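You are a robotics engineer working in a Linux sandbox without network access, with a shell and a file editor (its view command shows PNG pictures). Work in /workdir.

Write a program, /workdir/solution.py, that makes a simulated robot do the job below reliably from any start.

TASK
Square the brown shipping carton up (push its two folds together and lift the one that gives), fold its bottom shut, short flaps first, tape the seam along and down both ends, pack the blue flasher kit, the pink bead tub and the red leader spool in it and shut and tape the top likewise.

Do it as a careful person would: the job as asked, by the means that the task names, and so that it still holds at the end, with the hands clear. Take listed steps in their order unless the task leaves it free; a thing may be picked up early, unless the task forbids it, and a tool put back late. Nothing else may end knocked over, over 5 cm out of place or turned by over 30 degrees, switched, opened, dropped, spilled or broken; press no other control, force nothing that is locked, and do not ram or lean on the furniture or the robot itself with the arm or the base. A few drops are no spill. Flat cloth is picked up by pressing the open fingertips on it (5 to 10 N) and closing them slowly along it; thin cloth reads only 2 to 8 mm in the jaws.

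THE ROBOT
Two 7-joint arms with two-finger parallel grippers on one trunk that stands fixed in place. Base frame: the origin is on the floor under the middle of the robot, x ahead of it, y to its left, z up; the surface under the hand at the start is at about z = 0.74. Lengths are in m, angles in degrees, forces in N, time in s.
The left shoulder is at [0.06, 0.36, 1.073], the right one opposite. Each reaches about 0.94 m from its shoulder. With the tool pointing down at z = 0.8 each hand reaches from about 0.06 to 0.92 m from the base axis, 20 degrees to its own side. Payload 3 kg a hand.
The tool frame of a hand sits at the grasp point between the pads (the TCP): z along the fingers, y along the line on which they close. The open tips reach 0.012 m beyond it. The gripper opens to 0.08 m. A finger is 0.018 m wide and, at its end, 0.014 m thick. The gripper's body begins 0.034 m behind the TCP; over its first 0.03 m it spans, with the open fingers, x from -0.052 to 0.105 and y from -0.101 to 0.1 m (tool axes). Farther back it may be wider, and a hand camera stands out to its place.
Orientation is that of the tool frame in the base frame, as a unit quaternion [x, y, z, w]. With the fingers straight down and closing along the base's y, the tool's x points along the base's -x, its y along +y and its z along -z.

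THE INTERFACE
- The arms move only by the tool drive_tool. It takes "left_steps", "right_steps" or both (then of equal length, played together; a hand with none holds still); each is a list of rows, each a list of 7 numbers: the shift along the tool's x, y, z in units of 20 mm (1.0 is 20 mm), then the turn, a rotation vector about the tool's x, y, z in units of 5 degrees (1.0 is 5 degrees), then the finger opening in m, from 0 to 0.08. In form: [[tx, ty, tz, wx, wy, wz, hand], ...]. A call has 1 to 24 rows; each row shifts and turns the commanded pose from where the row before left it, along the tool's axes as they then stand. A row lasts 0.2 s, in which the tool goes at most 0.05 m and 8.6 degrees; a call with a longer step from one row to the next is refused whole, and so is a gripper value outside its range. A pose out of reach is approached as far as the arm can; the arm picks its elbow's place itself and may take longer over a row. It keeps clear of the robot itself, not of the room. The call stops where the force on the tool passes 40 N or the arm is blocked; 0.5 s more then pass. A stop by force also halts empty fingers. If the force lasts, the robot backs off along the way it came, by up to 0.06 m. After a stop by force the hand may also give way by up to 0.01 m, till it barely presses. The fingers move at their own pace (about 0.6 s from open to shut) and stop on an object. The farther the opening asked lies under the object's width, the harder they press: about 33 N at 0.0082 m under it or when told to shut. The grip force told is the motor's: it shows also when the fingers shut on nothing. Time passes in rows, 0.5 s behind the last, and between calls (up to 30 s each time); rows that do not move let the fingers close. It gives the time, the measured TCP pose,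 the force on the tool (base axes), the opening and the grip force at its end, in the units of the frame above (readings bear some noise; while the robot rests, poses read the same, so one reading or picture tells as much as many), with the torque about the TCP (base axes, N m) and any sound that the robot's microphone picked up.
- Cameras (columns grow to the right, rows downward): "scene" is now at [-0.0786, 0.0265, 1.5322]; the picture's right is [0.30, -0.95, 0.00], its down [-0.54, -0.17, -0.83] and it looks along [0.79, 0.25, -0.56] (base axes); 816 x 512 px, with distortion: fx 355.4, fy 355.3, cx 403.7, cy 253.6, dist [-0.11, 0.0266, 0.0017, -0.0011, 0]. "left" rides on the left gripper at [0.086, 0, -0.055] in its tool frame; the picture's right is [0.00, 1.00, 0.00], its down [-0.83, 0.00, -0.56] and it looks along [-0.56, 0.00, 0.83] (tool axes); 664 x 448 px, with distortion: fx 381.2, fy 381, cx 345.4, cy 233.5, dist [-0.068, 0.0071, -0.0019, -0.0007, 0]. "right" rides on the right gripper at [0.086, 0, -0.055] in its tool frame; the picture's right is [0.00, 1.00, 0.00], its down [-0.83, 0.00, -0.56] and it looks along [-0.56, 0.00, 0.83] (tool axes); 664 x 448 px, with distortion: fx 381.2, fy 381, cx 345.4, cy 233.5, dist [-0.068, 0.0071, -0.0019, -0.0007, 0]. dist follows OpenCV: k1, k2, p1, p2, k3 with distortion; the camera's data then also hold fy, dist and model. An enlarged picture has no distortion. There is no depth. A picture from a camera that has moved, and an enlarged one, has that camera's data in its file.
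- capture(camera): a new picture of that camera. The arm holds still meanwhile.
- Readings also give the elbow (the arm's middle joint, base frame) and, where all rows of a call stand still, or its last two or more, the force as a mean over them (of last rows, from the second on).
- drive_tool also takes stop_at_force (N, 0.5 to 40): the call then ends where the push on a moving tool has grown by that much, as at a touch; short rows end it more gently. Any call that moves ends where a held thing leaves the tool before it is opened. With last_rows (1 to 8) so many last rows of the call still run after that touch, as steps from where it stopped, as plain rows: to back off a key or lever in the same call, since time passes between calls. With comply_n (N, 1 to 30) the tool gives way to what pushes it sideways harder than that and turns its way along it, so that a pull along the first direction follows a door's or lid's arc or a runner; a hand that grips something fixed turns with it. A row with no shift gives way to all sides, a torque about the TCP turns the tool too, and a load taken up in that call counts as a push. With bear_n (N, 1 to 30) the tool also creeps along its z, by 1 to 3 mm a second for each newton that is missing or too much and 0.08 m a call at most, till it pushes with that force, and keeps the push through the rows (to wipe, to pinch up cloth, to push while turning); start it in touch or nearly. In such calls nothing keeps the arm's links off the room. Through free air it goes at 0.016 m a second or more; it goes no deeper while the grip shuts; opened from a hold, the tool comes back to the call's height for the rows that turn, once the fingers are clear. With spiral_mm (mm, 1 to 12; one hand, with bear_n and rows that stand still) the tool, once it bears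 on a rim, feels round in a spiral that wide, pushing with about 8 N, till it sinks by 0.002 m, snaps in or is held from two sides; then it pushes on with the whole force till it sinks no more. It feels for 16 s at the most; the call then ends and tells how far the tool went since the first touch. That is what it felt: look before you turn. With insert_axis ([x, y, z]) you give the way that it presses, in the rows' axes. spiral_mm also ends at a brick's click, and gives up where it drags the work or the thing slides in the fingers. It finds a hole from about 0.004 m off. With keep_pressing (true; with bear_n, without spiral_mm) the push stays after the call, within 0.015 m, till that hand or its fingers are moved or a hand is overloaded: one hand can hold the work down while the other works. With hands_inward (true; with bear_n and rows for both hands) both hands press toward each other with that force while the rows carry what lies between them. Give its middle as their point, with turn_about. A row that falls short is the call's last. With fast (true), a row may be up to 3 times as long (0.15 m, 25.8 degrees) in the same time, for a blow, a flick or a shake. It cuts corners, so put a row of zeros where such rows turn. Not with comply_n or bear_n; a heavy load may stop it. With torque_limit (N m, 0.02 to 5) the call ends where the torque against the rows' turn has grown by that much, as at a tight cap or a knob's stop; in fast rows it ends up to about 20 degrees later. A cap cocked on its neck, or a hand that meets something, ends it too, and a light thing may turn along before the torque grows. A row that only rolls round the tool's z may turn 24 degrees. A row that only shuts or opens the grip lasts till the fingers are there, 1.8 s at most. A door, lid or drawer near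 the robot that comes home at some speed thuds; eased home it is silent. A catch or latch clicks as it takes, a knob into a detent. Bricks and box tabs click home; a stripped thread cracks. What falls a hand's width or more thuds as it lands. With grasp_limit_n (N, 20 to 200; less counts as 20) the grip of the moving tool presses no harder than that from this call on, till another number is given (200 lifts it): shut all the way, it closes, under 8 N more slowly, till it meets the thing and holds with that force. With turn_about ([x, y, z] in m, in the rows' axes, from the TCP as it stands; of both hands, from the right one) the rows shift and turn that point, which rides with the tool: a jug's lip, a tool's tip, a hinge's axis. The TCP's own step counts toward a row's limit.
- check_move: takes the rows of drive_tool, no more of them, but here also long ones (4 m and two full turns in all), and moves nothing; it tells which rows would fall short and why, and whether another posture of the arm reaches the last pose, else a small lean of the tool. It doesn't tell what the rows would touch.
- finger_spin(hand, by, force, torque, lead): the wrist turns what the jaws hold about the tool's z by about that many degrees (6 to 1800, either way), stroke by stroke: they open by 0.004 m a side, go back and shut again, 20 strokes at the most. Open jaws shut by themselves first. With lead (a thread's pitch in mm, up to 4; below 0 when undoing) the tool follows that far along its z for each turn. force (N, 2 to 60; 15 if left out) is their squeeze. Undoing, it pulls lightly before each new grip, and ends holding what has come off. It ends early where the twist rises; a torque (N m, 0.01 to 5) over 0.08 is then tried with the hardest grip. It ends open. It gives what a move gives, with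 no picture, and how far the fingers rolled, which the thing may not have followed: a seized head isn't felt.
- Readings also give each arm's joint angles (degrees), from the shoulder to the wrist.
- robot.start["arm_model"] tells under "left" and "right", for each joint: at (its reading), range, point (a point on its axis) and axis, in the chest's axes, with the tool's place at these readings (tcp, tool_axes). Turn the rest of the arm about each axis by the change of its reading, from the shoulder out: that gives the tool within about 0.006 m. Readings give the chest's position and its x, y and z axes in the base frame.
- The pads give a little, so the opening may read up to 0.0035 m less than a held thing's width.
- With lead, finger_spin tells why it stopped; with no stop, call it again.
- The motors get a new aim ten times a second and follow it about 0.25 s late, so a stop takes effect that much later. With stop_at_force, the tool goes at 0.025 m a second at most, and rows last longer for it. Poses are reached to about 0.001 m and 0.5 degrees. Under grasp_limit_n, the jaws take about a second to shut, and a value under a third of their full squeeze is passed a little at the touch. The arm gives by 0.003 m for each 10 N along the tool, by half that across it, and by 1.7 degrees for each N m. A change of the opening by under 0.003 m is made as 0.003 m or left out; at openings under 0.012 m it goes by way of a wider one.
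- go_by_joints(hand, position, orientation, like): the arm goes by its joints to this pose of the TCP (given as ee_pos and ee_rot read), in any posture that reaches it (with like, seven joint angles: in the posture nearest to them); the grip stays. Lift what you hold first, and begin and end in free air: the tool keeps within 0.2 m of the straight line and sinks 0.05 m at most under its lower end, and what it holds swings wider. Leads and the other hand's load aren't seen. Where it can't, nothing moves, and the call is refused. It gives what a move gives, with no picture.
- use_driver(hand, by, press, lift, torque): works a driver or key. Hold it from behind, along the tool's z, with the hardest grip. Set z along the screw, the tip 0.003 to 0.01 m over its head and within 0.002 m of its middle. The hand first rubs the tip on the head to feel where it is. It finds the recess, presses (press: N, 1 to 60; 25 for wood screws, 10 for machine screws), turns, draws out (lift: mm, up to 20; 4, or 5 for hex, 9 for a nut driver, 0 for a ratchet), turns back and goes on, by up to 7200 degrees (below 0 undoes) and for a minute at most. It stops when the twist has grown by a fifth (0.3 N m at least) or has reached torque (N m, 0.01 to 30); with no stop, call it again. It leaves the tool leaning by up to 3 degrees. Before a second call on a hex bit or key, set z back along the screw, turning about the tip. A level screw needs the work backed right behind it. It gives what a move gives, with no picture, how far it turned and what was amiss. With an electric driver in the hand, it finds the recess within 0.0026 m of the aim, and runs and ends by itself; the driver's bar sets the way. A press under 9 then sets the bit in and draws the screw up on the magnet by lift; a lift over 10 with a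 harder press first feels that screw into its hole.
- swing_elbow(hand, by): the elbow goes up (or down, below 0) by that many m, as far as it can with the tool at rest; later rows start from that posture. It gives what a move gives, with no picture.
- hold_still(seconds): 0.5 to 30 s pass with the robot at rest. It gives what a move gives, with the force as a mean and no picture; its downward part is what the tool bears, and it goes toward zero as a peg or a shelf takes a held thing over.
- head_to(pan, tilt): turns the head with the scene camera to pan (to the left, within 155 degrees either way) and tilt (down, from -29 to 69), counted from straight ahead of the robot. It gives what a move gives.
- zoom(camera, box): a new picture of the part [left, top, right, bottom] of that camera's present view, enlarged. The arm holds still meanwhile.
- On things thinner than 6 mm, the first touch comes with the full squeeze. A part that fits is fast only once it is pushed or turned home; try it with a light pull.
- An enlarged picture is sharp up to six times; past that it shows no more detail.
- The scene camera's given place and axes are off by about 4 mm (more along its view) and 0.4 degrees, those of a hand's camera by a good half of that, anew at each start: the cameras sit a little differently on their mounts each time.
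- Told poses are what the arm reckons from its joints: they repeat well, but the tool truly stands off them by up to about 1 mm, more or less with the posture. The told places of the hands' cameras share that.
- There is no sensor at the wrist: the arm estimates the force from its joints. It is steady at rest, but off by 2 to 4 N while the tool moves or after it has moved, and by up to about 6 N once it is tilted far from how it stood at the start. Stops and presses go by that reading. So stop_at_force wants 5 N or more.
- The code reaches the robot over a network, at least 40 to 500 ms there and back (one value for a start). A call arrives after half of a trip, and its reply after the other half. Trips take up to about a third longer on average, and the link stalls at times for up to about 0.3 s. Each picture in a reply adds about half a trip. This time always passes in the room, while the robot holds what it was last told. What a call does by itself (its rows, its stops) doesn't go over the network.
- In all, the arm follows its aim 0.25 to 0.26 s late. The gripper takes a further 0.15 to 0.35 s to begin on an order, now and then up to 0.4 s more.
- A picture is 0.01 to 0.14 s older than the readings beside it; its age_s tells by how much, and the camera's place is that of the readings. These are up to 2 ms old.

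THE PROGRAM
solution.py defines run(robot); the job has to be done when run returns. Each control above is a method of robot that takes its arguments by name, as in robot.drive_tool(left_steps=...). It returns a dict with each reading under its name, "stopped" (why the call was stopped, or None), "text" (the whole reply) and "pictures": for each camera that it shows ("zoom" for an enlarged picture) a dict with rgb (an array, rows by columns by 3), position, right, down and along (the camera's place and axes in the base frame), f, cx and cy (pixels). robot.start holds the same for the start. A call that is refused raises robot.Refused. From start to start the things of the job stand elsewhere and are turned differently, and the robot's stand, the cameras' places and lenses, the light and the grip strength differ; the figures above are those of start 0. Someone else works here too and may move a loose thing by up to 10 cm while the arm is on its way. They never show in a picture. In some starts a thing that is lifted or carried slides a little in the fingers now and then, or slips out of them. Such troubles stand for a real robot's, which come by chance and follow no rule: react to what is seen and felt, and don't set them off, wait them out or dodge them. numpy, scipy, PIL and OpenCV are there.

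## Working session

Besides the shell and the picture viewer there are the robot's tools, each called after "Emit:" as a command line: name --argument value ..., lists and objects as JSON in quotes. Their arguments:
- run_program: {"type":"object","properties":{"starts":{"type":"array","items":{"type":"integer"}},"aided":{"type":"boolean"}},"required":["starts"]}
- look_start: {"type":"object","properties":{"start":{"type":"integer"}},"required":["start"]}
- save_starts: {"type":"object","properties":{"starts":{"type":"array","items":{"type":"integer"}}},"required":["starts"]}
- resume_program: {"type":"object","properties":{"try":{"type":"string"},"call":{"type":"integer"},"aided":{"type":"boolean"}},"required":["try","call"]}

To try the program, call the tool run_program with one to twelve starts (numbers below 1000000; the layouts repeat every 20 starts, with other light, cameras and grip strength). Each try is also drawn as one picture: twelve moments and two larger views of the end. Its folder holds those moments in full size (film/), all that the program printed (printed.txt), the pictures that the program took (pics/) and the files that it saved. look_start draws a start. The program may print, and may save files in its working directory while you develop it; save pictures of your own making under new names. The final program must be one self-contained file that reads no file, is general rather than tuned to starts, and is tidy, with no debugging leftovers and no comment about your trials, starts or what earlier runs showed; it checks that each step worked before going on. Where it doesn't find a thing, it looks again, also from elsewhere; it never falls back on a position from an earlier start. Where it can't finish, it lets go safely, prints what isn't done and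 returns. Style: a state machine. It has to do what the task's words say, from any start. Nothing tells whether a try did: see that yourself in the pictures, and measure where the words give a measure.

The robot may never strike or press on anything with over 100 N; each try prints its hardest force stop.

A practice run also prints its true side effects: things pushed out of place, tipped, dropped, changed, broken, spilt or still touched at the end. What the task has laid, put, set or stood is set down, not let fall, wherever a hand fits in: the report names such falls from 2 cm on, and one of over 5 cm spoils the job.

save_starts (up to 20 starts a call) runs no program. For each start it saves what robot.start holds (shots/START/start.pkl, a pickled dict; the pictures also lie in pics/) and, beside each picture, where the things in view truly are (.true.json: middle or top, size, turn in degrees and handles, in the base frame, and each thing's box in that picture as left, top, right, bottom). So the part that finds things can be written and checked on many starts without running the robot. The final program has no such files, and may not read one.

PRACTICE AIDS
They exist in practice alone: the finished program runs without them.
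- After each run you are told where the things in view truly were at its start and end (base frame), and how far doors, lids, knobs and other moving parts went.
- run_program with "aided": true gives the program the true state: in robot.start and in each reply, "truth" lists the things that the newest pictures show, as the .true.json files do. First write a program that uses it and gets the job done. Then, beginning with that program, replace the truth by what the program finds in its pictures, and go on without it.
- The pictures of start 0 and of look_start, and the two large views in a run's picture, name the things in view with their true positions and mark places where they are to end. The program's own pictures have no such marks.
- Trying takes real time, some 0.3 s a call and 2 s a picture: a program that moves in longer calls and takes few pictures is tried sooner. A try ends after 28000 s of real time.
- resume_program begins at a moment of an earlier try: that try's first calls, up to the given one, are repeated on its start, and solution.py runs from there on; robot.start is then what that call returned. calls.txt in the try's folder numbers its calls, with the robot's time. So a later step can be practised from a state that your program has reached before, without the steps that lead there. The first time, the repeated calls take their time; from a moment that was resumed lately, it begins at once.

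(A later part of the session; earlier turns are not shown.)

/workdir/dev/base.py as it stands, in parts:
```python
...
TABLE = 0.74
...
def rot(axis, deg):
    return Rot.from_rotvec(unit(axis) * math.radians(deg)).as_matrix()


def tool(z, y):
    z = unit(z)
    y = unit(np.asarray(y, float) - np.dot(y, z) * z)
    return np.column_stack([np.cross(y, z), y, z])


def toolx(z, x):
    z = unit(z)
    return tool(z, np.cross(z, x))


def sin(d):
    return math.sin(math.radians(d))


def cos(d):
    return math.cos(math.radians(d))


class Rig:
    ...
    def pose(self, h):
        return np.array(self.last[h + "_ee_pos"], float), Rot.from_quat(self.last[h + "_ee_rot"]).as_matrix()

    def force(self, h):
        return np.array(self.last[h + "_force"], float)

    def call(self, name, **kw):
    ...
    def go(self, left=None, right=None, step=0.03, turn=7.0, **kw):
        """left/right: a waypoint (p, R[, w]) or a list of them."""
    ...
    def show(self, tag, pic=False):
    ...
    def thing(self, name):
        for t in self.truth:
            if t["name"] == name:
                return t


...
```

Emit:
run_program --starts '[0]' --aided true

```text
start 0: the program ran to its end; ended at 56 s after 29 calls; force stops 2, the hardest at 55 N; side effects: none; picture: runs/008_start0/film.png
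truly, at the start (base frame, m): brown shipping carton middle [0.587, -0.047, 0.742], turned -85.0 degrees; blue flasher kit middle [0.748, 0.19, 0.755], turned 27.0 degrees; brown shipping carton inside top [0.543, -0.051, 0.818], turned -85.0 degrees; pink bead tub middle [0.622, 0.13, 0.757], turned -90.0 degrees; red leader spool middle [0.499, 0.186, 0.756], turned -101.0 degrees; brown shipping carton back wall middle [0.6, -0.196, 0.751], turned to 178.0 degrees (shut 90.0, open 0.0); brown shipping carton back bottom flap middle [0.512, -0.204, 0.751], turned to 0.0 degrees (shut 90.0, open 0.0); brown shipping carton back top flap middle [0.689, -0.189, 0.751], turned to 0.0 degrees (shut 90.0, open 0.0); brown shipping carton front bottom flap middle [0.499, -0.055, 0.742], turned to 0.0 degrees (shut 90.0, open 0.0); brown shipping carton left wall middle [0.584, -0.012, 0.748], turned to 2.0 degrees (shut 90.0, open 0.0); brown shipping carton left bottom flap middle [0.5, -0.019, 0.748], turned to 0.0 degrees (shut 90.0, open 0.0); brown shipping carton front top flap middle [0.676, -0.039, 0.742], turned to 0.0 degrees (shut 90.0, open 0.0); brown shipping carton left top flap middle [0.669, -0.005, 0.748], turned to 0.0 degrees (shut 90.0, open 0.0); red tape gun middle [0.625, -0.404, 0.769], turned 8.0 degrees; carton leaflet middle [0.955, -0.16, 0.873], turned -99.0 degrees
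truly, at the end (base frame, m): brown shipping carton middle [0.588, -0.043, 0.742], turned -85.0 degrees; blue flasher kit middle [0.748, 0.19, 0.755], turned 27.0 degrees; brown shipping carton inside top [0.543, -0.047, 0.818], turned -85.0 degrees; pink bead tub middle [0.623, 0.138, 0.757], turned -96.0 degrees; red leader spool middle [0.499, 0.186, 0.756], turned -101.0 degrees; brown shipping carton back wall middle [0.601, -0.192, 0.755], turned to 176.2 degrees (shut 90.0, open 0.0); brown shipping carton back top flap middle [0.689, -0.184, 0.755], turned to 0.0 degrees (shut 90.0, open 0.0); brown shipping carton back bottom flap middle [0.512, -0.2, 0.755], turned to 0.0 degrees (shut 90.0, open 0.0); brown shipping carton right bottom flap middle [0.519, -0.235, 0.747], turned to 0.0 degrees (shut 90.0, open 0.0); brown shipping carton left wall middle [0.585, -0.008, 0.751], turned to 3.8 degrees (shut 90.0, open 0.0); brown shipping carton front top flap middle [0.676, -0.035, 0.742], turned to -0.0 degrees (shut 90.0, open 0.0); brown shipping carton front bottom flap middle [0.499, -0.051, 0.742], turned to 0.1 degrees (shut 90.0, open 0.0); brown shipping carton left top flap middle [0.669, 0.0, 0.751], turned to 0.0 degrees (shut 90.0, open 0.0); brown shipping carton left bottom flap middle [0.5, -0.015, 0.751], turned to 0.0 degrees (shut 90.0, open 0.0); red tape gun middle [0.628, -0.425, 0.769], turned 6.0 degrees; carton leaflet middle [0.955, -0.16, 0.873], turned -99.0 degrees
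truly, parts that move: brown shipping carton back wall turns from 90 (shut) to 0 (open) degrees: 178 at the start, 172.1 to 178 on the way, 176.2 at the end; brown shipping carton back bottom flap turns from 90 (shut) to 0 (open) degrees: 0 at the start, 0 to 0 on the way, 0 at the end; brown shipping carton back top flap turns from 90 (shut) to 0 (open) degrees: 0 at the start, 0 to 0 on the way, 0 at the end; brown shipping carton front bottom flap turns from 90 (shut) to 0 (open) degrees: 0 at the start, 0 to 0.1 on the way, 0.1 at the end; brown shipping carton left wall turns from 90 (shut) to 0 (open) degrees: 2 at the start, 2 to 7.9 on the way, 3.8 at the end; brown shipping carton left bottom flap turns from 90 (shut) to 0 (open) degrees: 0 at the start, 0 to 0 on the way, 0 at the end; brown shipping carton front top flap turns from 90 (shut) to 0 (open) degrees: 0 at the start, 0 to 0 on the way, -0 at the end; brown shipping carton left top flap turns from 90 (shut) to 0 (open) degrees: 0 at the start, 0 to 0 on the way, 0 at the end
 23.7, 3.9, 126.7, -3.3, 29.7, -85.6]
[13] back: FL [0.3 2.6 4. ] FR [-1.1  0.3 -0.2] | C[0.588, -0.04, 0.742] y-85 t0 bbf=0 btf=0 bw=172 fbf=0 ftf=0 lbf=0 ltf=0 lw=8 rbf=-0
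     L [0.1221 0.0024 0.0042] R [-0.2403 -0.0008  0.077 ]
[14] released: FL [0.7 2.5 2.8] FR [-0.9  0.2 -2. ] | C[0.588, -0.04, 0.742] y-85 t0 bbf=0 btf=0 bw=172 fbf=0 ftf=0 lbf=0 ltf=0 lw=8 rbf=-0
     L [0.122  0.0022 0.0042] R [-0.2498 -0.0009  0.1371]
  off: right [ 0.0013 -0.0047  0.0114] 0.9 [-0.2, 34.7, 9.3, 119.9, 47.2, 33.5, -38.8]
[16] pre: FL [1.6 1.2 0.9] FR [-8.2 -1.  28.9] | C[0.588, -0.039, 0.746] y-85 t2 bbf=0 btf=0 bw=178 fbf=0 ftf=-0 lbf=0 ltf=0 lw=2
  off: right [ 0.0004 -0.0043  0.0007] 0.3 [1.8, 19.2, 9.1, 124.0, 41.9, 42.2, -27.3]
[17] n68: FL [1.3 1.1 1.9] FR [ 0.5 -1.1 -1.6] | C[0.588, -0.043, 0.742] y-85 t0 bbf=0 btf=0 bw=176 fbf=0 ftf=-0 lbf=0 ltf=0 lw=4
  off: right [ 0.0007 -0.0042 -0.0003] 0.3 [1.9, 20.1, 9.3, 123.8, 42.4, 41.6, -27.8]
[19] press: FL [1.  1.7 2.4] FR [ 0.1 -2.2 -0.7] | C[0.588, -0.043, 0.742] y-85 t0 bbf=0 btf=0 bw=176 fbf=0 ftf=-0 lbf=0 ltf=0 lw=4 rbf=0
[20] left gone: FL [0.1 1.2 0. ] FR [ 0.2 -0.5 -0.6] | C[0.588, -0.043, 0.742] y-85 t0 bbf=0 btf=0 bw=176 fbf=0 ftf=-0 lbf=0 ltf=0 lw=4 rbf=0
[21] n90: FL [0.  1.1 0. ] FR [-1.5 -1.   0.8] | C[0.588, -0.043, 0.742] y-85 t0 bbf=0 btf=0 bw=176 fbf=0 ftf=-0 lbf=0 ltf=0 lw=4 rbf=0
  off: right [-0.0001 -0.0043  0.0007] 0.3 [-0.5, 20.8, 8.4, 123.9, 42.2, 42.5, -30.9]
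[22] rel: FL [-0.1  1.1  0.2] FR [ 0.   1.8 -0.1] | C[0.588, -0.043, 0.742] y-85 t0 bbf=0 btf=0 bw=176 fbf=0 ftf=-0 lbf=0 ltf=0 lw=4 rbf=0
[23] n105: FL [0.  1.  0.2] FR [ 0.2 -0.7  0.7] | C[0.588, -0.043, 0.742] y-85 t0 bbf=0 btf=0 bw=176 fbf=0 ftf=-0 lbf=0 ltf=0 lw=4 rbf=0
[24] rel: FL [0.1 0.9 0.2] FR [-1.2  0.1 -0.8] | C[0.588, -0.043, 0.742] y-85 t0 bbf=0 btf=0 bw=176 fbf=0 ftf=-0 lbf=0 ltf=0 lw=4 rbf=0
[25] n115: FL [0.2 1.2 0.3] FR [-0.8 -0.6 -0.7] | C[0.588, -0.043, 0.742] y-85 t0 bbf=0 btf=0 bw=176 fbf=0 ftf=-0 lbf=0 ltf=0 lw=4 rbf=0
  off: right [ 0.0001 -0.004   0.0003] 0.3 [2.8, 18.5, 11.0, 123.8, 41.7, 41.5, -24.3]
[26] rel: FL [0.2 1.2 0.3] FR [-1.6 -0.6  0. ] | C[0.588, -0.043, 0.742] y-85 t0 bbf=0 btf=0 bw=176 fbf=0 ftf=-0 lbf=0 ltf=0 lw=4 rbf=0
[27] n125: FL [0.2 0.9 0.3] FR [-1.6 -0.1 -1.1] | C[0.588, -0.043, 0.742] y-85 t0 bbf=0 btf=0 bw=176 fbf=0 ftf=-0 lbf=0 ltf=0 lw=4 rbf=0
[29] rel: FL [ 0.2  1.1 -0.3] FR [-0.3  0.5 -1.4] | C[0.588, -0.043, 0.742] y-85 t0 bbf=0 btf=0 bw=176 fbf=0 ftf=-0 lbf=0 ltf=0 lw=4 rbf=0
```

```bash
cd /workdir; cut -c1-190 runs/008_start0/printed.txt | head -24
```

```text
[5] sq: FL [-0.7  6.   1.8] FR [-0.9 -6.3  0.4] | C[0.587, -0.048, 0.742] y-85 t0 bbf=0 btf=0 bw=178 fbf=0 ftf=0 lbf=0 ltf=0 lw=2
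     L [0.1091 0.0001 0.0003] R [-0.2603  0.      0.0005]
  off: right [ 0.     -0.0041 -0.0006] 0.2 [2.4, 30.7, 2.1, 125.3, -2.9, 24.1, -88.1]
[6] arc12: FL [-0.9  7.4  1.7] FR [ 0.6 -7.2 -0.9] | C[0.587, -0.047, 0.749] y-85 t4 bbf=0 btf=0 bw=178 fbf=0 ftf=0 lbf=0 ltf=0 lw=2
     L [0.1096 0.0003 0.0004] R [-0.2587 -0.0003  0.0265]
  off: left [0.0005 0.0054 0.0005] 0.4 [16.5, 39.4, 11.5, 115.0, -16.8, 27.4, -44.4]
  off: right [ 0.0006 -0.0072  0.0009] 0.3 [2.8, 25.9, 2.6, 126.4, -2.9, 27.6, -87.3]
[8] arc25: FL [-0.2 12.7  1.5] FR [ -0.5 -13.6   0.8] | C[0.587, -0.043, 0.759] y-85 t9 bbf=0 btf=0 bw=178 fbf=0 ftf=0 lbf=0 ltf=0 lw=2
     L [0.1125 0.001  0.0004] R [-0.2518 -0.      0.0608]
  off: left [0.0013 0.0114 0.0005] 0.8 [16.2, 39.2, 11.2, 115.3, -17.0, 27.5, -44.6]
  off: right [ 0.002  -0.0133  0.0027] 0.7 [3.8, 21.3, 3.2, 126.9, -3.1, 31.6, -85.5]
[9] arc40: FL [-1.4 27.2  4.2] FR [  1.4 -30.4   5.7] | C[0.587, -0.035, 0.77] y-85 t15 bbf=0 btf=0 bw=178 fbf=0 ftf=-0 lbf=0 ltf=0 lw=2
     L [0.1185 0.0023 0.0004] R [-0.2376  0.0009  0.0965]
  stopped: stopped in row 4 (right hand): the force on the tool passed its limit at 46 N (the readings are from after the stop); the commanded pose is now the measured one
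[10] arc55: FL [0.2 3.4 0.3] FR [-0.1 -2.8  0. ] | C[0.587, -0.031, 0.775] y-85 t17 bbf=0 btf=0 bw=178 fbf=0 ftf=-0 lbf=0 ltf=0 lw=2
     L [0.1217 0.0023 0.0019] R [-0.2305  0.0017  0.1105]
  stopped: stopped in row 3 (right hand): the force on the tool passed its limit at 55 N (the readings are from after the stop); the commanded pose is now the measured one
[12] arc68: FL [1.  2.6 0.6] FR [-0.5  4.2 -1.9] | C[0.588, -0.04, 0.742] y-85 t0 bbf=0 btf=0 bw=172 fbf=0 ftf=0 lbf=0 ltf=0 lw=8 rbf=-0
     L [0.1221 0.0023 0.0042] R [-0.2161  0.0032  0.1263]
  off: right [-0.0005 -0.0042  0.0006] 0.4 [2.6, 23.7, 3.9, 126.7, -3.3, 29.7, -85.6]
[13] back: FL [0.3 2.6 4. ] FR [-1.1  0.3 -0.2] | C[0.588, -0.04, 0.742] y-85 t0 bbf=0 btf=0 bw=172 fbf=0 ftf=0 lbf=0 ltf=0 lw=8 rbf=-0
     L [0.1221 0.0024 0.0042] R [-0.2403 -0.0008  0.077 ]
[14] released: FL [0.7 2.5 2.8] FR [-0.9  0.2 -2. ] | C[0.588, -0.04, 0.742] y-85 t0 bbf=0 btf=0 bw=172 fbf=0 ftf=0 lbf=0 ltf=0 lw=8 rbf=-0
     L [0.122  0.0022 0.0042] R [-0.2498 -0.0009  0.1371]
```

```bash
cd /workdir; cat > dev/e1.py <<'E'

def run(robot):
    g = Rig(robot)
    g.call('head_to', pan=0, tilt=50)
    D = tool(-Z, Y)
    g.go(left=([0.45, 0.30, 1.1], D), right=([0.45, -0.35, 1.1], D))
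    g.show('start',True)
    c = g.thing('brown shipping carton inside')
    u = -rot(Z, c['yaw'])@X; w = np.cross(u, Z)
    O = np.array([*c['top'][:2], TABLE])+0.0445*w
    RR = toolx(-Z, -u)
    tip = np.array([-0.009,0,0.012]); heel=np.array([0.009,0,0.012])
    def L(a, z, t=0):
        R = toolx(-Z*cos(t)-u*sin(t), u)
        return (O + (a+0.018)*u + z*Z - R@heel, R, 0.04)
    def R(a, z): return (O + a*u + z*Z - RR@tip, RR, 0.04)
    def st(tag, pic=False):
        if pic: g.call('capture',camera='scene')
        a,b=[np.array([u,Z])@(g.pose(h)[0]+g.pose(h)[1]@tip-O) for h in ('left','right')]
        lw=g.thing('brown shipping carton left wall'); bw=g.thing('brown shipping carton back wall')
        print(tag,'F %.1f'%((g.force('left')-g.force('right'))@u/2),a,b,'d %.4f'%(a[0]-b[0]),lw and lw['now'], bw and bw['centre'][2])
        return lw['now']
    g.go(left=[L(0.119,0.15),L(0.119,0.01)], right=[R(-0.272,0.15),R(-0.272,0.01)])
    g.go(left=L(0.119,0.000), right=R(-0.272,0.001),step=0.004)
    for i,e in enumerate((0.003,0.005,0.007,0.009,0.011,0.013)):
        g.go(left=L(0.11-e,0.0),right=R(-0.26+e,0.001), step=0.003); st('sq',i==0)
        for z in (0.005,0.010,0.015):
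            g.go(right=R(-0.26+e,0.001+z), step=0.002); th=st('  up')
        if th>4: break
        g.go(right=R(-0.26+e,0.001), step=0.004)
E
cat dev/base.py dev/e1.py > solution.py
```

```text
(no output)
```

Emit:
run_program --starts '[0,3,8,13]' --aided true

```text
start 0: the program ran to its end; ended at 47 s after 30 calls; force stops 0; side effects: order box is still touched; order box right is still touched; order box back is still touched; order box left is still touched; picture: runs/009_start0/film.png
truly, at the start (base frame, m): brown shipping carton middle [0.587, -0.047, 0.742], turned -85.0 degrees; blue flasher kit middle [0.748, 0.19, 0.755], turned 27.0 degrees; brown shipping carton inside top [0.543, -0.051, 0.818], turned -85.0 degrees; pink bead tub middle [0.622, 0.13, 0.757], turned -90.0 degrees; red leader spool middle [0.499, 0.186, 0.756], turned -101.0 degrees; brown shipping carton back wall middle [0.6, -0.196, 0.751], turned to 178.0 degrees (shut 90.0, open 0.0); brown shipping carton back bottom flap middle [0.512, -0.204, 0.751], turned to 0.0 degrees (shut 90.0, open 0.0); brown shipping carton back top flap middle [0.689, -0.189, 0.751], turned to 0.0 degrees (shut 90.0, open 0.0); brown shipping carton front bottom flap middle [0.499, -0.055, 0.742], turned to 0.0 degrees (shut 90.0, open 0.0); brown shipping carton left wall middle [0.584, -0.012, 0.748], turned to 2.0 degrees (shut 90.0, open 0.0); brown shipping carton left bottom flap middle [0.5, -0.019, 0.748], turned to 0.0 degrees (shut 90.0, open 0.0); brown shipping carton front top flap middle [0.676, -0.039, 0.742], turned to 0.0 degrees (shut 90.0, open 0.0); brown shipping carton left top flap middle [0.669, -0.005, 0.748], turned to 0.0 degrees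 (shut 90.0, open 0.0); red tape gun middle [0.625, -0.404, 0.769], turned 8.0 degrees; carton leaflet middle [0.955, -0.16, 0.873], turned -99.0 degrees
truly, at the end (base frame, m): brown shipping carton middle [0.588, -0.047, 0.743], turned -85.0 degrees; blue flasher kit middle [0.748, 0.19, 0.755], turned 27.0 degrees; brown shipping carton inside top [0.543, -0.052, 0.819], turned -85.0 degrees; pink bead tub middle [0.622, 0.13, 0.757], turned -90.0 degrees; red leader spool middle [0.499, 0.186, 0.756], turned -101.0 degrees; brown shipping carton left wall middle [0.585, -0.012, 0.757], turned to 7.7 degrees (shut 90.0, open 0.0); brown shipping carton right wall middle [0.603, -0.231, 0.751], turned to 7.7 degrees (shut 90.0, open 0.0); red tape gun middle [0.626, -0.41, 0.769], turned 6.0 degrees; brown shipping carton left top flap middle [0.669, -0.004, 0.757], turned to 0.0 degrees (shut 90.0, open 0.0); brown shipping carton back wall middle [0.6, -0.196, 0.765], turned to 172.3 degrees (shut 90.0, open 0.0); brown shipping carton left bottom flap middle [0.5, -0.019, 0.757], turned to 0.0 degrees (shut 90.0, open 0.0); brown shipping carton right bottom flap middle [0.519, -0.239, 0.751], turned to -0.0 degrees (shut 90.0, open 0.0); brown shipping carton back top flap middle [0.689, -0.188, 0.765], turned to 0.0 degrees (shut 90.0, open 0.0); brown shipping carton front top flap middle [0.676, -0.04, 0.743], turned to 0.0 degrees (shut 90.0, open 0.0); brown shipping carton back bottom flap middle [0.512, -0.203, 0.765], turned to 0.0 degrees (shut 90.0, open 0.0); brown shipping carton front bottom flap middle [0.499, -0.055, 0.743], turned to 0.0 degrees (shut 90.0, open 0.0)
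truly, parts that move: brown shipping carton back wall turns from 90 (shut) to 0 (open) degrees: 178 at the start, 172.3 to 178 on the way, 172.3 at the end; brown shipping carton back bottom flap turns from 90 (shut) to 0 (open) degrees: 0 at the start, 0 to 0 on the way, 0 at the end; brown shipping carton back top flap turns from 90 (shut) to 0 (open) degrees: 0 at the start, 0 to 0 on the way, 0 at the end; brown shipping carton front bottom flap turns from 90 (shut) to 0 (open) degrees: 0 at the start, 0 to 0 on the way, 0 at the end; brown shipping carton left wall turns from 90 (shut) to 0 (open) degrees: 2 at the start, 2 to 7.7 on the way, 7.7 at the end; brown shipping carton left bottom flap turns from 90 (shut) to 0 (open) degrees: 0 at the start, 0 to 0 on the way, 0 at the end; brown shipping carton front top flap turns from 90 (shut) to 0 (open) degrees: 0 at the start, 0 to 0 on the way, 0 at the end; brown shipping carton left top flap turns from 90 (shut) to 0 (open) degrees: 0 at the start, 0 to 0 on the way, 0 at the end
 d 0.3691 2.0 0.757
  off: right [ 0.0004 -0.0045  0.0007] 0.4 [12.7, 32.4, -7.0, 124.7, 8.4, 23.2, -95.9]
  up F 9.4 [0.1096 0.0005] [-0.2596  0.0166] d 0.3692 2.0 0.761
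  off: right [ 0.0008 -0.0048  0.001 ] 0.4 [12.1, 34.6, -6.4, 123.9, 8.7, 21.9, -96.2]
  off: left [0.0001 0.0065 0.0006] 0.4 [21.8, 39.1, 6.9, 114.8, -10.4, 27.0, -48.6]
  off: right [ 0.0004 -0.0068  0.001 ] 0.4 [12.2, 34.6, -6.4, 124.0, 8.6, 21.8, -96.1]
sq F 13.7 [0.1096 0.0005] [-0.2599  0.0019] d 0.3695 2.0 0.751
  off: right [ 0.0008 -0.0068  0.    ] 0.5 [12.3, 34.0, -6.6, 124.1, 8.5, 22.2, -96.0]
  up F 14.8 [0.1096 0.0005] [-0.2599  0.0059] d 0.3695 2.0 0.753
  off: right [ 0.0008 -0.0066  0.0008] 0.5 [12.5, 33.2, -6.8, 124.4, 8.2, 22.7, -95.7]
  up F 16.5 [0.1095 0.0005] [-0.2597  0.0117] d 0.3692 2.0 0.757
  off: right [ 0.0007 -0.0065  0.0008] 0.5 [12.5, 32.5, -6.9, 124.6, 8.0, 23.3, -95.6]
  up F 14.9 [0.1094 0.0005] [-0.2596  0.0167] d 0.3690 2.0 0.761
  off: right [ 0.0004 -0.0068  0.0013] 0.5 [13.2, 34.6, -7.3, 123.9, 9.9, 21.9, -96.9]
  off: left [0.0002 0.0084 0.0006] 0.7 [21.8, 39.1, 6.8, 114.7, -10.5, 27.1, -48.5]
  off: right [ 0.0006 -0.0088  0.0013] 0.5 [13.3, 34.6, -7.4, 123.9, 9.8, 21.9, -96.8]
sq F 19.1 [0.1095 0.0005] [-0.2599  0.0022] d 0.3694 2.0 0.751
  off: right [ 0.0009 -0.0087  0.0011] 0.7 [13.4, 34.0, -7.6, 124.1, 9.6, 22.4, -96.6]
  up F 19.5 [0.1095 0.0005] [-0.2599  0.007 ] d 0.3694 2.0 0.754
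  off: right [ 0.0006 -0.0086  0.0013] 0.7 [13.6, 33.2, -7.7, 124.4, 9.4, 22.8, -96.5]
  up F 18.5 [0.1095 0.0005] [-0.2597  0.0122] d 0.3693 2.0 0.758
  off: right [ 0.0003 -0.0084  0.001 ] 0.7 [13.7, 32.5, -7.9, 124.7, 9.2, 23.2, -96.3]
  up F 19.1 [0.1095 0.0005] [-0.2595  0.0169] d 0.3690 2.2 0.76
  off: right [ 0.0009 -0.0089  0.0021] 0.7 [13.1, 34.5, -7.3, 123.9, 9.4, 22.0, -96.6]
  off: left [0.0001 0.0105 0.0005] 0.7 [22.0, 39.2, 6.7, 114.6, -10.6, 27.3, -48.3]
  off: right [ 0.0012 -0.0109  0.0021] 0.7 [13.1, 34.5, -7.3, 123.9, 9.4, 22.0, -96.5]
sq F 23.3 [0.1096 0.0004] [-0.2601  0.003 ] d 0.3697 2.0 0.751
  off: right [ 0.001  -0.0106  0.    ] 0.7 [13.3, 34.0, -7.4, 124.1, 9.2, 22.3, -96.3]
  up F 22.9 [0.1096 0.0004] [-0.2597  0.0059] d 0.3694 3.2 0.754
  off: right [ 0.001  -0.0102  0.0017] 0.7 [13.5, 33.1, -7.7, 124.4, 8.9, 22.9, -96.0]
  up F 22.7 [0.1095 0.0004] [-0.2593  0.0126] d 0.3689 5.6 0.76
  off: right [ 0.0008 -0.0095  0.0018] 0.7 [13.6, 32.4, -7.8, 124.6, 8.7, 23.4, -95.9]
  up F 22.5 [0.1095 0.0004] [-0.2586  0.0177] d 0.3682 7.7 0.765

start 3: the program crashed; ended at 1 s after 2 calls; force stops 0; side effects: none; picture: runs/009_start3/film.png
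truly, at the start (base frame, m): brown shipping carton middle [0.589, 0.0, 0.742], turned -96.0 degrees; blue flasher kit middle [0.747, 0.252, 0.755], turned 48.0 degrees; brown shipping carton inside top [0.545, 0.005, 0.818], turned -96.0 degrees; pink bead tub middle [0.622, 0.22, 0.757], turned -107.0 degrees; red leader spool middle [0.539, 0.186, 0.756], turned -90.0 degrees; brown shipping carton back wall middle [0.574, -0.149, 0.751], turned to 178.0 degrees (shut 90.0, open 0.0); brown shipping carton back bottom flap middle [0.486, -0.14, 0.751], turned to 0.0 degrees (shut 90.0, open 0.0); brown shipping carton back top flap middle [0.663, -0.158, 0.751], turned to 0.0 degrees (shut 90.0, open 0.0); brown shipping carton front bottom flap middle [0.501, 0.009, 0.742], turned to 0.0 degrees (shut 90.0, open 0.0); brown shipping carton left bottom flap middle [0.508, 0.044, 0.748], turned to 0.0 degrees (shut 90.0, open 0.0); brown shipping carton left wall middle [0.593, 0.035, 0.748], turned to 2.0 degrees (shut 90.0, open 0.0); brown shipping carton front top flap middle [0.678, -0.009, 0.742], turned to 0.0 degrees (shut 90.0, open 0.0); brown shipping carton left top flap middle [0.677, 0.027, 0.748], turned to 0.0 degrees (shut 90.0, open 0.0); red tape gun middle [0.593, -0.379, 0.769], turned 5.0 degrees
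truly, at the end (base frame, m): brown shipping carton middle [0.589, 0.0, 0.742], turned -96.0 degrees; blue flasher kit middle [0.747, 0.252, 0.755], turned 48.0 degrees; brown shipping carton inside top [0.545, 0.005, 0.818], turned -96.0 degrees; pink bead tub middle [0.622, 0.22, 0.757], turned -107.0 degrees; red leader spool middle [0.539, 0.186, 0.756], turned -90.0 degrees; brown shipping carton back wall middle [0.574, -0.149, 0.751], turned to 178.0 degrees (shut 90.0, open 0.0); brown shipping carton back bottom flap middle [0.486, -0.14, 0.751], turned to 0.0 degrees (shut 90.0, open 0.0); brown shipping carton back top flap middle [0.663, -0.158, 0.751], turned to 0.0 degrees (shut 90.0, open 0.0); brown shipping carton front bottom flap middle [0.501, 0.009, 0.742], turned to 0.0 degrees (shut 90.0, open 0.0); brown shipping carton left bottom flap middle [0.508, 0.044, 0.748], turned to 0.0 degrees (shut 90.0, open 0.0); brown shipping carton left wall middle [0.593, 0.035, 0.748], turned to 2.0 degrees (shut 90.0, open 0.0); brown shipping carton front top flap middle [0.678, -0.009, 0.742], turned to 0.0 degrees (shut 90.0, open 0.0); brown shipping carton left top flap middle [0.677, 0.027, 0.748], turned to 0.0 degrees (shut 90.0, open 0.0); red tape gun middle [0.593, -0.379, 0.769], turned 5.0 degrees
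truly, parts that move: brown shipping carton back wall turns from 90 (shut) to 0 (open) degrees: 178 at the start, 178 to 178 on the way, 178 at the end; brown shipping carton back bottom flap turns from 90 (shut) to 0 (open) degrees: 0 at the start, 0 to 0 on the way, 0 at the end; brown shipping carton back top flap turns from 90 (shut) to 0 (open) degrees: 0 at the start, 0 to 0 on the way, 0 at the end; brown shipping carton front bottom flap turns from 90 (shut) to 0 (open) degrees: 0 at the start, 0 to 0 on the way, 0 at the end; brown shipping carton left bottom flap turns from 90 (shut) to 0 (open) degrees: 0 at the start, 0 to 0 on the way, 0 at the end; brown shipping carton left wall turns from 90 (shut) to 0 (open) degrees: 2 at the start, 2 to 2 on the way, 2 at the end; brown shipping carton front top flap turns from 90 (shut) to 0 (open) degrees: 0 at the start, 0 to 0 on the way, 0 at the end; brown shipping carton left top flap turns from 90 (shut) to 0 (open) degrees: 0 at the start, 0 to 0 on the way, 0 at the end
Traceback (most recent call last):
  File "solution.py", line 152, in run
    g.go(left=([0.45, 0.30, 1.1], D), right=([0.45, -0.35, 1.1], D))
    ~~~~^^^^^^^^^^^^^^^^^^^^^^^^^^^^^^^^^^^^^^^^^^^^^^^^^^^^^^^^^^^^
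  File "solution.py", line 95, in go
    r = self.call("drive_tool", **{h + "_steps": [[float(a) for a in q] for q in v[k:k + 24]] for h, v in rows.items()}, **kw)
  File "solution.py", line 61, in call
    r = getattr(self.robot, name)(**kw)
Refused: 0.0801 is not a number from 0 to 0.08

start 8: the program ran to its end; ended at 36 s after 25 calls; force stops 0; side effects: order box is still touched; order box right is still touched; order box back is still touched; order box left is still touched; picture: runs/009_start8/film.png
truly, at the start (base frame, m): brown shipping carton middle [0.42, 0.05, 0.742], turned -95.0 degrees; blue flasher kit middle [0.568, 0.291, 0.755], turned -91.0 degrees; brown shipping carton inside top [0.376, 0.054, 0.818], turned -95.0 degrees; pink bead tub middle [0.459, 0.244, 0.757], turned -108.0 degrees; red leader spool middle [0.376, 0.239, 0.756], turned -86.0 degrees; carton leaflet middle [0.809, 0.098, 0.873], turned -100.0 degrees; brown shipping carton front top flap middle [0.509, 0.042, 0.742], turned to 0.0 degrees (shut 90.0, open 0.0); brown shipping carton left top flap middle [0.508, 0.077, 0.748], turned to 0.0 degrees (shut 90.0, open 0.0); brown shipping carton back top flap middle [0.494, -0.107, 0.751], turned to 0.0 degrees (shut 90.0, open 0.0); brown shipping carton left wall middle [0.424, 0.085, 0.748], turned to 2.0 degrees (shut 90.0, open 0.0); brown shipping carton back wall middle [0.406, -0.099, 0.751], turned to 178.0 degrees (shut 90.0, open 0.0); brown shipping carton left bottom flap middle [0.339, 0.093, 0.748], turned to 0.0 degrees (shut 90.0, open 0.0); brown shipping carton front bottom flap middle [0.332, 0.059, 0.742], turned to 0.0 degrees (shut 90.0, open 0.0); brown shipping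 carton back bottom flap middle [0.318, -0.091, 0.751], turned to 0.0 degrees (shut 90.0, open 0.0); red tape gun middle [0.491, -0.337, 0.769], turned 6.0 degrees
truly, at the end (base frame, m): brown shipping carton middle [0.42, 0.05, 0.743], turned -95.0 degrees; blue flasher kit middle [0.568, 0.291, 0.755], turned -91.0 degrees; brown shipping carton inside top [0.376, 0.054, 0.819], turned -95.0 degrees; pink bead tub middle [0.459, 0.244, 0.757], turned -108.0 degrees; red leader spool middle [0.376, 0.239, 0.756], turned -86.0 degrees; brown shipping carton left wall middle [0.423, 0.086, 0.757], turned to 7.4 degrees (shut 90.0, open 0.0); brown shipping carton right wall middle [0.404, -0.134, 0.751], turned to 7.4 degrees (shut 90.0, open 0.0); brown shipping carton left top flap middle [0.508, 0.078, 0.757], turned to 0.0 degrees (shut 90.0, open 0.0); brown shipping carton back wall middle [0.407, -0.098, 0.765], turned to 172.6 degrees (shut 90.0, open 0.0); brown shipping carton left bottom flap middle [0.339, 0.093, 0.757], turned to 0.0 degrees (shut 90.0, open 0.0); brown shipping carton right bottom flap middle [0.319, -0.126, 0.751], turned to -0.0 degrees (shut 90.0, open 0.0); brown shipping carton right top flap middle [0.488, -0.141, 0.751], turned to 0.0 degrees (shut 90.0, open 0.0); brown shipping carton back bottom flap middle [0.318, -0.09, 0.765], turned to 0.0 degrees (shut 90.0, open 0.0); brown shipping carton front top flap middle [0.509, 0.042, 0.743], turned to 0.1 degrees (shut 90.0, open 0.0); brown shipping carton front bottom flap middle [0.332, 0.058, 0.743], turned to 0.0 degrees (shut 90.0, open 0.0); brown shipping carton back top flap middle [0.495, -0.106, 0.765], turned to 0.0 degrees (shut 90.0, open 0.0)
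truly, parts that move: brown shipping carton front top flap turns from 90 (shut) to 0 (open) degrees: 0 at the start, 0 to 0.1 on the way, 0.1 at the end; brown shipping carton left top flap turns from 90 (shut) to 0 (open) degrees: 0 at the start, 0 to 0 on the way, 0 at the end; brown shipping carton back top flap turns from 90 (shut) to 0 (open) degrees: 0 at the start, 0 to 0 on the way, 0 at the end; brown shipping carton left wall turns from 90 (shut) to 0 (open) degrees: 2 at the start, 2 to 7.4 on the way, 7.4 at the end; brown shipping carton back wall turns from 90 (shut) to 0 (open) degrees: 178 at the start, 172.6 to 178 on the way, 172.6 at the end; brown shipping carton left bottom flap turns from 90 (shut) to 0 (open) degrees: 0 at the start, 0 to 0 on the way, 0 at the end; brown shipping carton front bottom flap turns from 90 (shut) to 0 (open) degrees: 0 at the start, 0 to 0 on the way, 0 at the end; brown shipping carton back bottom flap turns from 90 (shut) to 0 (open) degrees: 0 at the start, 0 to 0 on the way, 0 at the end
=0 lw=2
sq F 8.9 [0.1095 0.0003] [-0.26    0.0022] d 0.3695 2.0 0.751
  up F 9.7 [0.1096 0.0003] [-0.2597  0.0065] d 0.3693 2.0 0.754
  up F 8.5 [0.1094 0.0003] [-0.2599  0.0114] d 0.3694 2.0 0.757
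  up F 8.0 [0.1093 0.0003] [-0.2597  0.0174] d 0.3691 2.0 0.762
  off: left [0.0007 0.0047 0.0004] 0.4 [20.7, 23.5, 3.9, 149.3, -12.8, 7.8, -58.0]
  off: right [-0.0019 -0.0045  0.0005] 0.2 [32.1, 20.1, -3.2, 157.8, 24.5, 2.5, -80.2]
sq F 14.1 [0.1098 0.0004] [-0.2597  0.0015] d 0.3695 2.0 0.751
  off: right [-0.0017 -0.0046  0.0008] 0.3 [33.3, 19.0, -4.4, 158.2, 23.9, 3.3, -79.6]
  up F 12.7 [0.1095 0.0004] [-0.2598  0.0068] d 0.3693 2.0 0.754
  off: right [-0.0019 -0.0044  0.0001] 0.3 [34.5, 18.0, -5.7, 158.5, 23.3, 4.1, -79.0]
  up F 13.0 [0.1096 0.0004] [-0.2596  0.0111] d 0.3692 2.0 0.756
  off: right [-0.001  -0.0044  0.001 ] 0.3 [35.8, 16.7, -7.2, 158.8, 22.4, 5.1, -78.2]
  up F 13.3 [0.1095 0.0004] [-0.2595  0.017 ] d 0.3690 2.0 0.76
  off: right [-0.0023 -0.0044  0.0018] 0.3 [32.3, 19.9, -3.4, 157.9, 24.0, 2.6, -79.7]
  off: left [0.0005 0.0067 0.0006] 0.4 [20.9, 23.4, 3.8, 149.3, -12.9, 7.9, -57.8]
  off: right [-0.0023 -0.0064  0.0019] 0.3 [32.4, 19.9, -3.6, 157.9, 23.9, 2.8, -79.7]
sq F 18.5 [0.1098 0.0006] [-0.2596  0.0029] d 0.3694 2.0 0.751
  off: right [-0.002  -0.0062  0.0005] 0.4 [33.5, 19.0, -4.7, 158.1, 23.4, 3.4, -79.1]
  up F 17.6 [0.1097 0.0004] [-0.2594  0.0064] d 0.3691 2.0 0.753
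  off: right [-0.002  -0.0064  0.0005] 0.4 [34.8, 18.0, -6.0, 158.4, 22.7, 4.3, -78.5]
  up F 18.2 [0.1097 0.0004] [-0.2596  0.0114] d 0.3693 2.0 0.756
  off: right [-0.0019 -0.0062  0.0006] 0.4 [35.9, 16.8, -7.3, 158.8, 21.9, 5.1, -77.8]
  up F 18.6 [0.1097 0.0004] [-0.2594  0.0165] d 0.3691 2.0 0.76
  off: right [-0.0021 -0.0065  0.0016] 0.3 [32.3, 19.9, -3.6, 157.9, 23.5, 2.8, -79.3]
  off: left [0.0009 0.0086 0.0008] 0.5 [21.1, 23.4, 3.6, 149.2, -12.9, 8.0, -57.7]
  off: right [-0.0023 -0.0084  0.0015] 0.4 [32.6, 19.9, -3.8, 157.8, 23.4, 2.9, -79.2]
sq F 24.8 [0.1097 0.0007] [-0.2596  0.0024] d 0.3694 2.0 0.75
  off: right [-0.0022 -0.0084  0.0002] 0.5 [33.7, 19.1, -4.9, 158.1, 22.9, 3.5, -78.6]
  up F 23.9 [0.1097 0.0003] [-0.2597  0.0061] d 0.3694 3.3 0.754
  off: right [-0.002  -0.008   0.0004] 0.5 [35.1, 17.9, -6.4, 158.4, 22.1, 4.5, -77.9]
  up F 23.8 [0.1096 0.0003] [-0.2593  0.0113] d 0.3689 5.3 0.759
  off: right [-0.0024 -0.0075  0.001 ] 0.5 [36.3, 16.7, -7.6, 158.8, 21.3, 5.3, -77.0]
  up F 23.5 [0.1097 0.0004] [-0.2588  0.0169] d 0.3685 7.4 0.765

start 13: the program ran to its end; ended at 35 s after 25 calls; force stops 0; side effects: order box is still touched; order box right is still touched; order box back is still touched; order box left is still touched; picture: runs/009_start13/film.png
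truly, at the start (base frame, m): brown shipping carton middle [0.42, -0.005, 0.742], turned -90.0 degrees; blue flasher kit middle [0.562, 0.195, 0.755], turned 97.0 degrees; brown shipping carton inside top [0.375, -0.005, 0.818], turned -90.0 degrees; pink bead tub middle [0.475, 0.21, 0.757], turned -90.0 degrees; red leader spool middle [0.38, 0.205, 0.756], turned -90.0 degrees; carton leaflet middle [0.8, -0.08, 0.873], turned -90.0 degrees; brown shipping carton back top flap middle [0.509, -0.155, 0.751], turned to 0.0 degrees (shut 90.0, open 0.0); red tape gun middle [0.46, -0.39, 0.769], turned 10.0 degrees; brown shipping carton back wall middle [0.42, -0.155, 0.751], turned to 178.0 degrees (shut 90.0, open 0.0); brown shipping carton front top flap middle [0.509, -0.005, 0.742], turned to 0.0 degrees (shut 90.0, open 0.0); brown shipping carton left top flap middle [0.505, 0.03, 0.748], turned to 0.0 degrees (shut 90.0, open 0.0)
truly, at the end (base frame, m): brown shipping carton middle [0.42, -0.005, 0.743], turned -90.0 degrees; blue flasher kit middle [0.562, 0.195, 0.755], turned 97.0 degrees; brown shipping carton inside top [0.375, -0.006, 0.819], turned -90.0 degrees; pink bead tub middle [0.475, 0.21, 0.757], turned -90.0 degrees; red leader spool middle [0.38, 0.205, 0.756], turned -90.0 degrees; brown shipping carton left wall middle [0.42, 0.031, 0.757], turned to 7.8 degrees (shut 90.0, open 0.0); brown shipping carton right wall middle [0.42, -0.19, 0.751], turned to 7.8 degrees (shut 90.0, open 0.0); brown shipping carton left bottom flap middle [0.335, 0.031, 0.757], turned to 0.0 degrees (shut 90.0, open 0.0); brown shipping carton back wall middle [0.42, -0.154, 0.766], turned to 172.2 degrees (shut 90.0, open 0.0); brown shipping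 carton left top flap middle [0.505, 0.031, 0.757], turned to 0.0 degrees (shut 90.0, open 0.0); brown shipping carton right bottom flap middle [0.335, -0.19, 0.752], turned to 0.3 degrees (shut 90.0, open 0.0); brown shipping carton right top flap middle [0.504, -0.19, 0.751], turned to -0.0 degrees (shut 90.0, open 0.0); red tape gun middle [0.46, -0.39, 0.769], turned 10.0 degrees; brown shipping carton back bottom flap middle [0.331, -0.154, 0.766], turned to 0.0 degrees (shut 90.0, open 0.0); brown shipping carton front bottom flap middle [0.331, -0.005, 0.743], turned to 0.3 degrees (shut 90.0, open 0.0); brown shipping carton back top flap middle [0.508, -0.154, 0.766], turned to 0.0 degrees (shut 90.0, open 0.0)
truly, parts that move: brown shipping carton back top flap turns from 90 (shut) to 0 (open) degrees: 0 at the start, 0 to 0 on the way, 0 at the end; brown shipping carton back wall turns from 90 (shut) to 0 (open) degrees: 178 at the start, 172.2 to 178 on the way, 172.2 at the end; brown shipping carton front top flap turns from 90 (shut) to 0 (open) degrees: 0 at the start, 0 to 0 on the way, 0 at the end; brown shipping carton left top flap turns from 90 (shut) to 0 (open) degrees: 0 at the start, 0 to 0 on the way, 0 at the end; brown shipping carton back bottom flap turns from 90 (shut) to 0 (open) degrees: 0 at the start, 0 to 0 on the way, 0 at the end; brown shipping carton left wall turns from 90 (shut) to 0 (open) degrees: 2 at the start, 2 to 7.8 on the way, 7.8 at the end; brown shipping carton left bottom flap turns from 90 (shut) to 0 (open) degrees: 0 at the start, 0 to 0 on the way, 0 at the end; brown shipping carton front bottom flap turns from 90 (shut) to 0 (open) degrees: 0 at the start, 0 to 0.3 on the way, 0.3 at the end
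 7.2 [0.1092 0.0007] [-0.2599  0.0022] d 0.3691 2.0 0.751
  up F 6.4 [0.1091 0.0006] [-0.2601  0.0065] d 0.3692 2.0 0.754
  up F 6.6 [0.1091 0.0003] [-0.26    0.0113] d 0.3691 2.0 0.757
  up F 6.9 [0.1092 0.0003] [-0.2597  0.0171] d 0.3689 2.0 0.761
  off: left [-0.0002  0.0042  0.0004] 0.4 [27.6, 24.8, 4.4, 146.0, -13.1, 9.7, -45.4]
  off: right [-0.0002 -0.0047  0.0012] 0.3 [20.0, 20.0, -2.6, 157.6, 15.5, 2.7, -87.9]
sq F 11.9 [0.1093 0.0003] [-0.2598  0.0022] d 0.3690 2.0 0.751
  off: right [-0.0005 -0.0047  0.0008] 0.2 [20.7, 19.1, -3.3, 157.9, 15.2, 3.3, -87.5]
  up F 11.7 [0.1094 0.0003] [-0.2597  0.0068] d 0.3691 2.0 0.754
  off: right [-0.0004 -0.0043  0.0003] 0.3 [21.5, 18.0, -4.2, 158.2, 14.7, 4.2, -87.1]
  up F 13.1 [0.1095 0.0003] [-0.2594  0.0113] d 0.3688 2.0 0.757
  off: right [-0.0004 -0.0041  0.001 ] 0.4 [22.3, 16.8, -5.1, 158.5, 14.2, 5.0, -86.6]
  up F 11.9 [0.1096 0.0003] [-0.2592  0.0169] d 0.3688 2.0 0.761
  off: right [-0.0008 -0.005   0.0008] 0.4 [19.8, 20.1, -2.6, 157.5, 15.1, 2.9, -87.5]
  off: left [-0.0002  0.0061  0.0005] 0.6 [27.7, 24.8, 4.3, 146.0, -13.2, 9.9, -45.3]
  off: right [-0.001  -0.0068  0.0009] 0.5 [20.0, 20.1, -2.7, 157.5, 15.1, 2.9, -87.4]
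sq F 17.2 [0.1092 0.0004] [-0.2599  0.0018] d 0.3691 2.0 0.751
  off: right [-0.0004 -0.0066  0.    ] 0.5 [20.8, 19.2, -3.5, 157.8, 14.7, 3.5, -87.0]
  up F 17.5 [0.1094 0.0003] [-0.2597  0.0059] d 0.3691 2.0 0.754
  off: right [-0.0011 -0.0063  0.0001] 0.5 [21.7, 18.1, -4.3, 158.2, 14.3, 4.1, -86.5]
  up F 17.1 [0.1096 0.0003] [-0.2594  0.011 ] d 0.3690 2.0 0.757
  off: right [ 0.0001 -0.0061  0.0008] 0.3 [22.4, 16.8, -5.2, 158.5, 13.7, 5.1, -86.2]
  up F 15.3 [0.1094 0.0003] [-0.2592  0.0168] d 0.3686 2.0 0.761
  off: right [-0.0011 -0.0064  0.0008] 0.4 [20.1, 20.1, -2.7, 157.6, 14.7, 2.6, -87.0]
  off: left [-0.0004  0.0085  0.0005] 0.8 [28.0, 24.7, 4.1, 145.9, -13.3, 10.1, -45.0]
  off: right [-0.0007 -0.0084  0.0008] 0.4 [20.2, 20.1, -2.9, 157.6, 14.6, 2.7, -86.9]
sq F 24.1 [0.1097 0.0004] [-0.2595  0.0017] d 0.3692 2.0 0.751
  off: right [-0.0009 -0.008   0.    ] 0.5 [21.0, 19.2, -3.7, 157.9, 14.2, 3.3, -86.5]
  up F 24.4 [0.1097 0.0004] [-0.2591  0.0059] d 0.3688 3.5 0.755
  off: right [-0.0008 -0.0081  0.0005] 0.5 [23.4, 18.1, -5.4, 158.1, 16.6, 4.4, -88.1]
  up F 23.5 [0.1094 0.0004] [-0.2592  0.0114] d 0.3686 5.6 0.76
  off: right [-0.0007 -0.0077  0.0012] 0.4 [24.2, 16.8, -6.3, 158.4, 16.0, 5.3, -87.7]
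  up F 22.6 [0.1092 0.0004] [-0.2588  0.0171] d 0.3680 7.8 0.766
```

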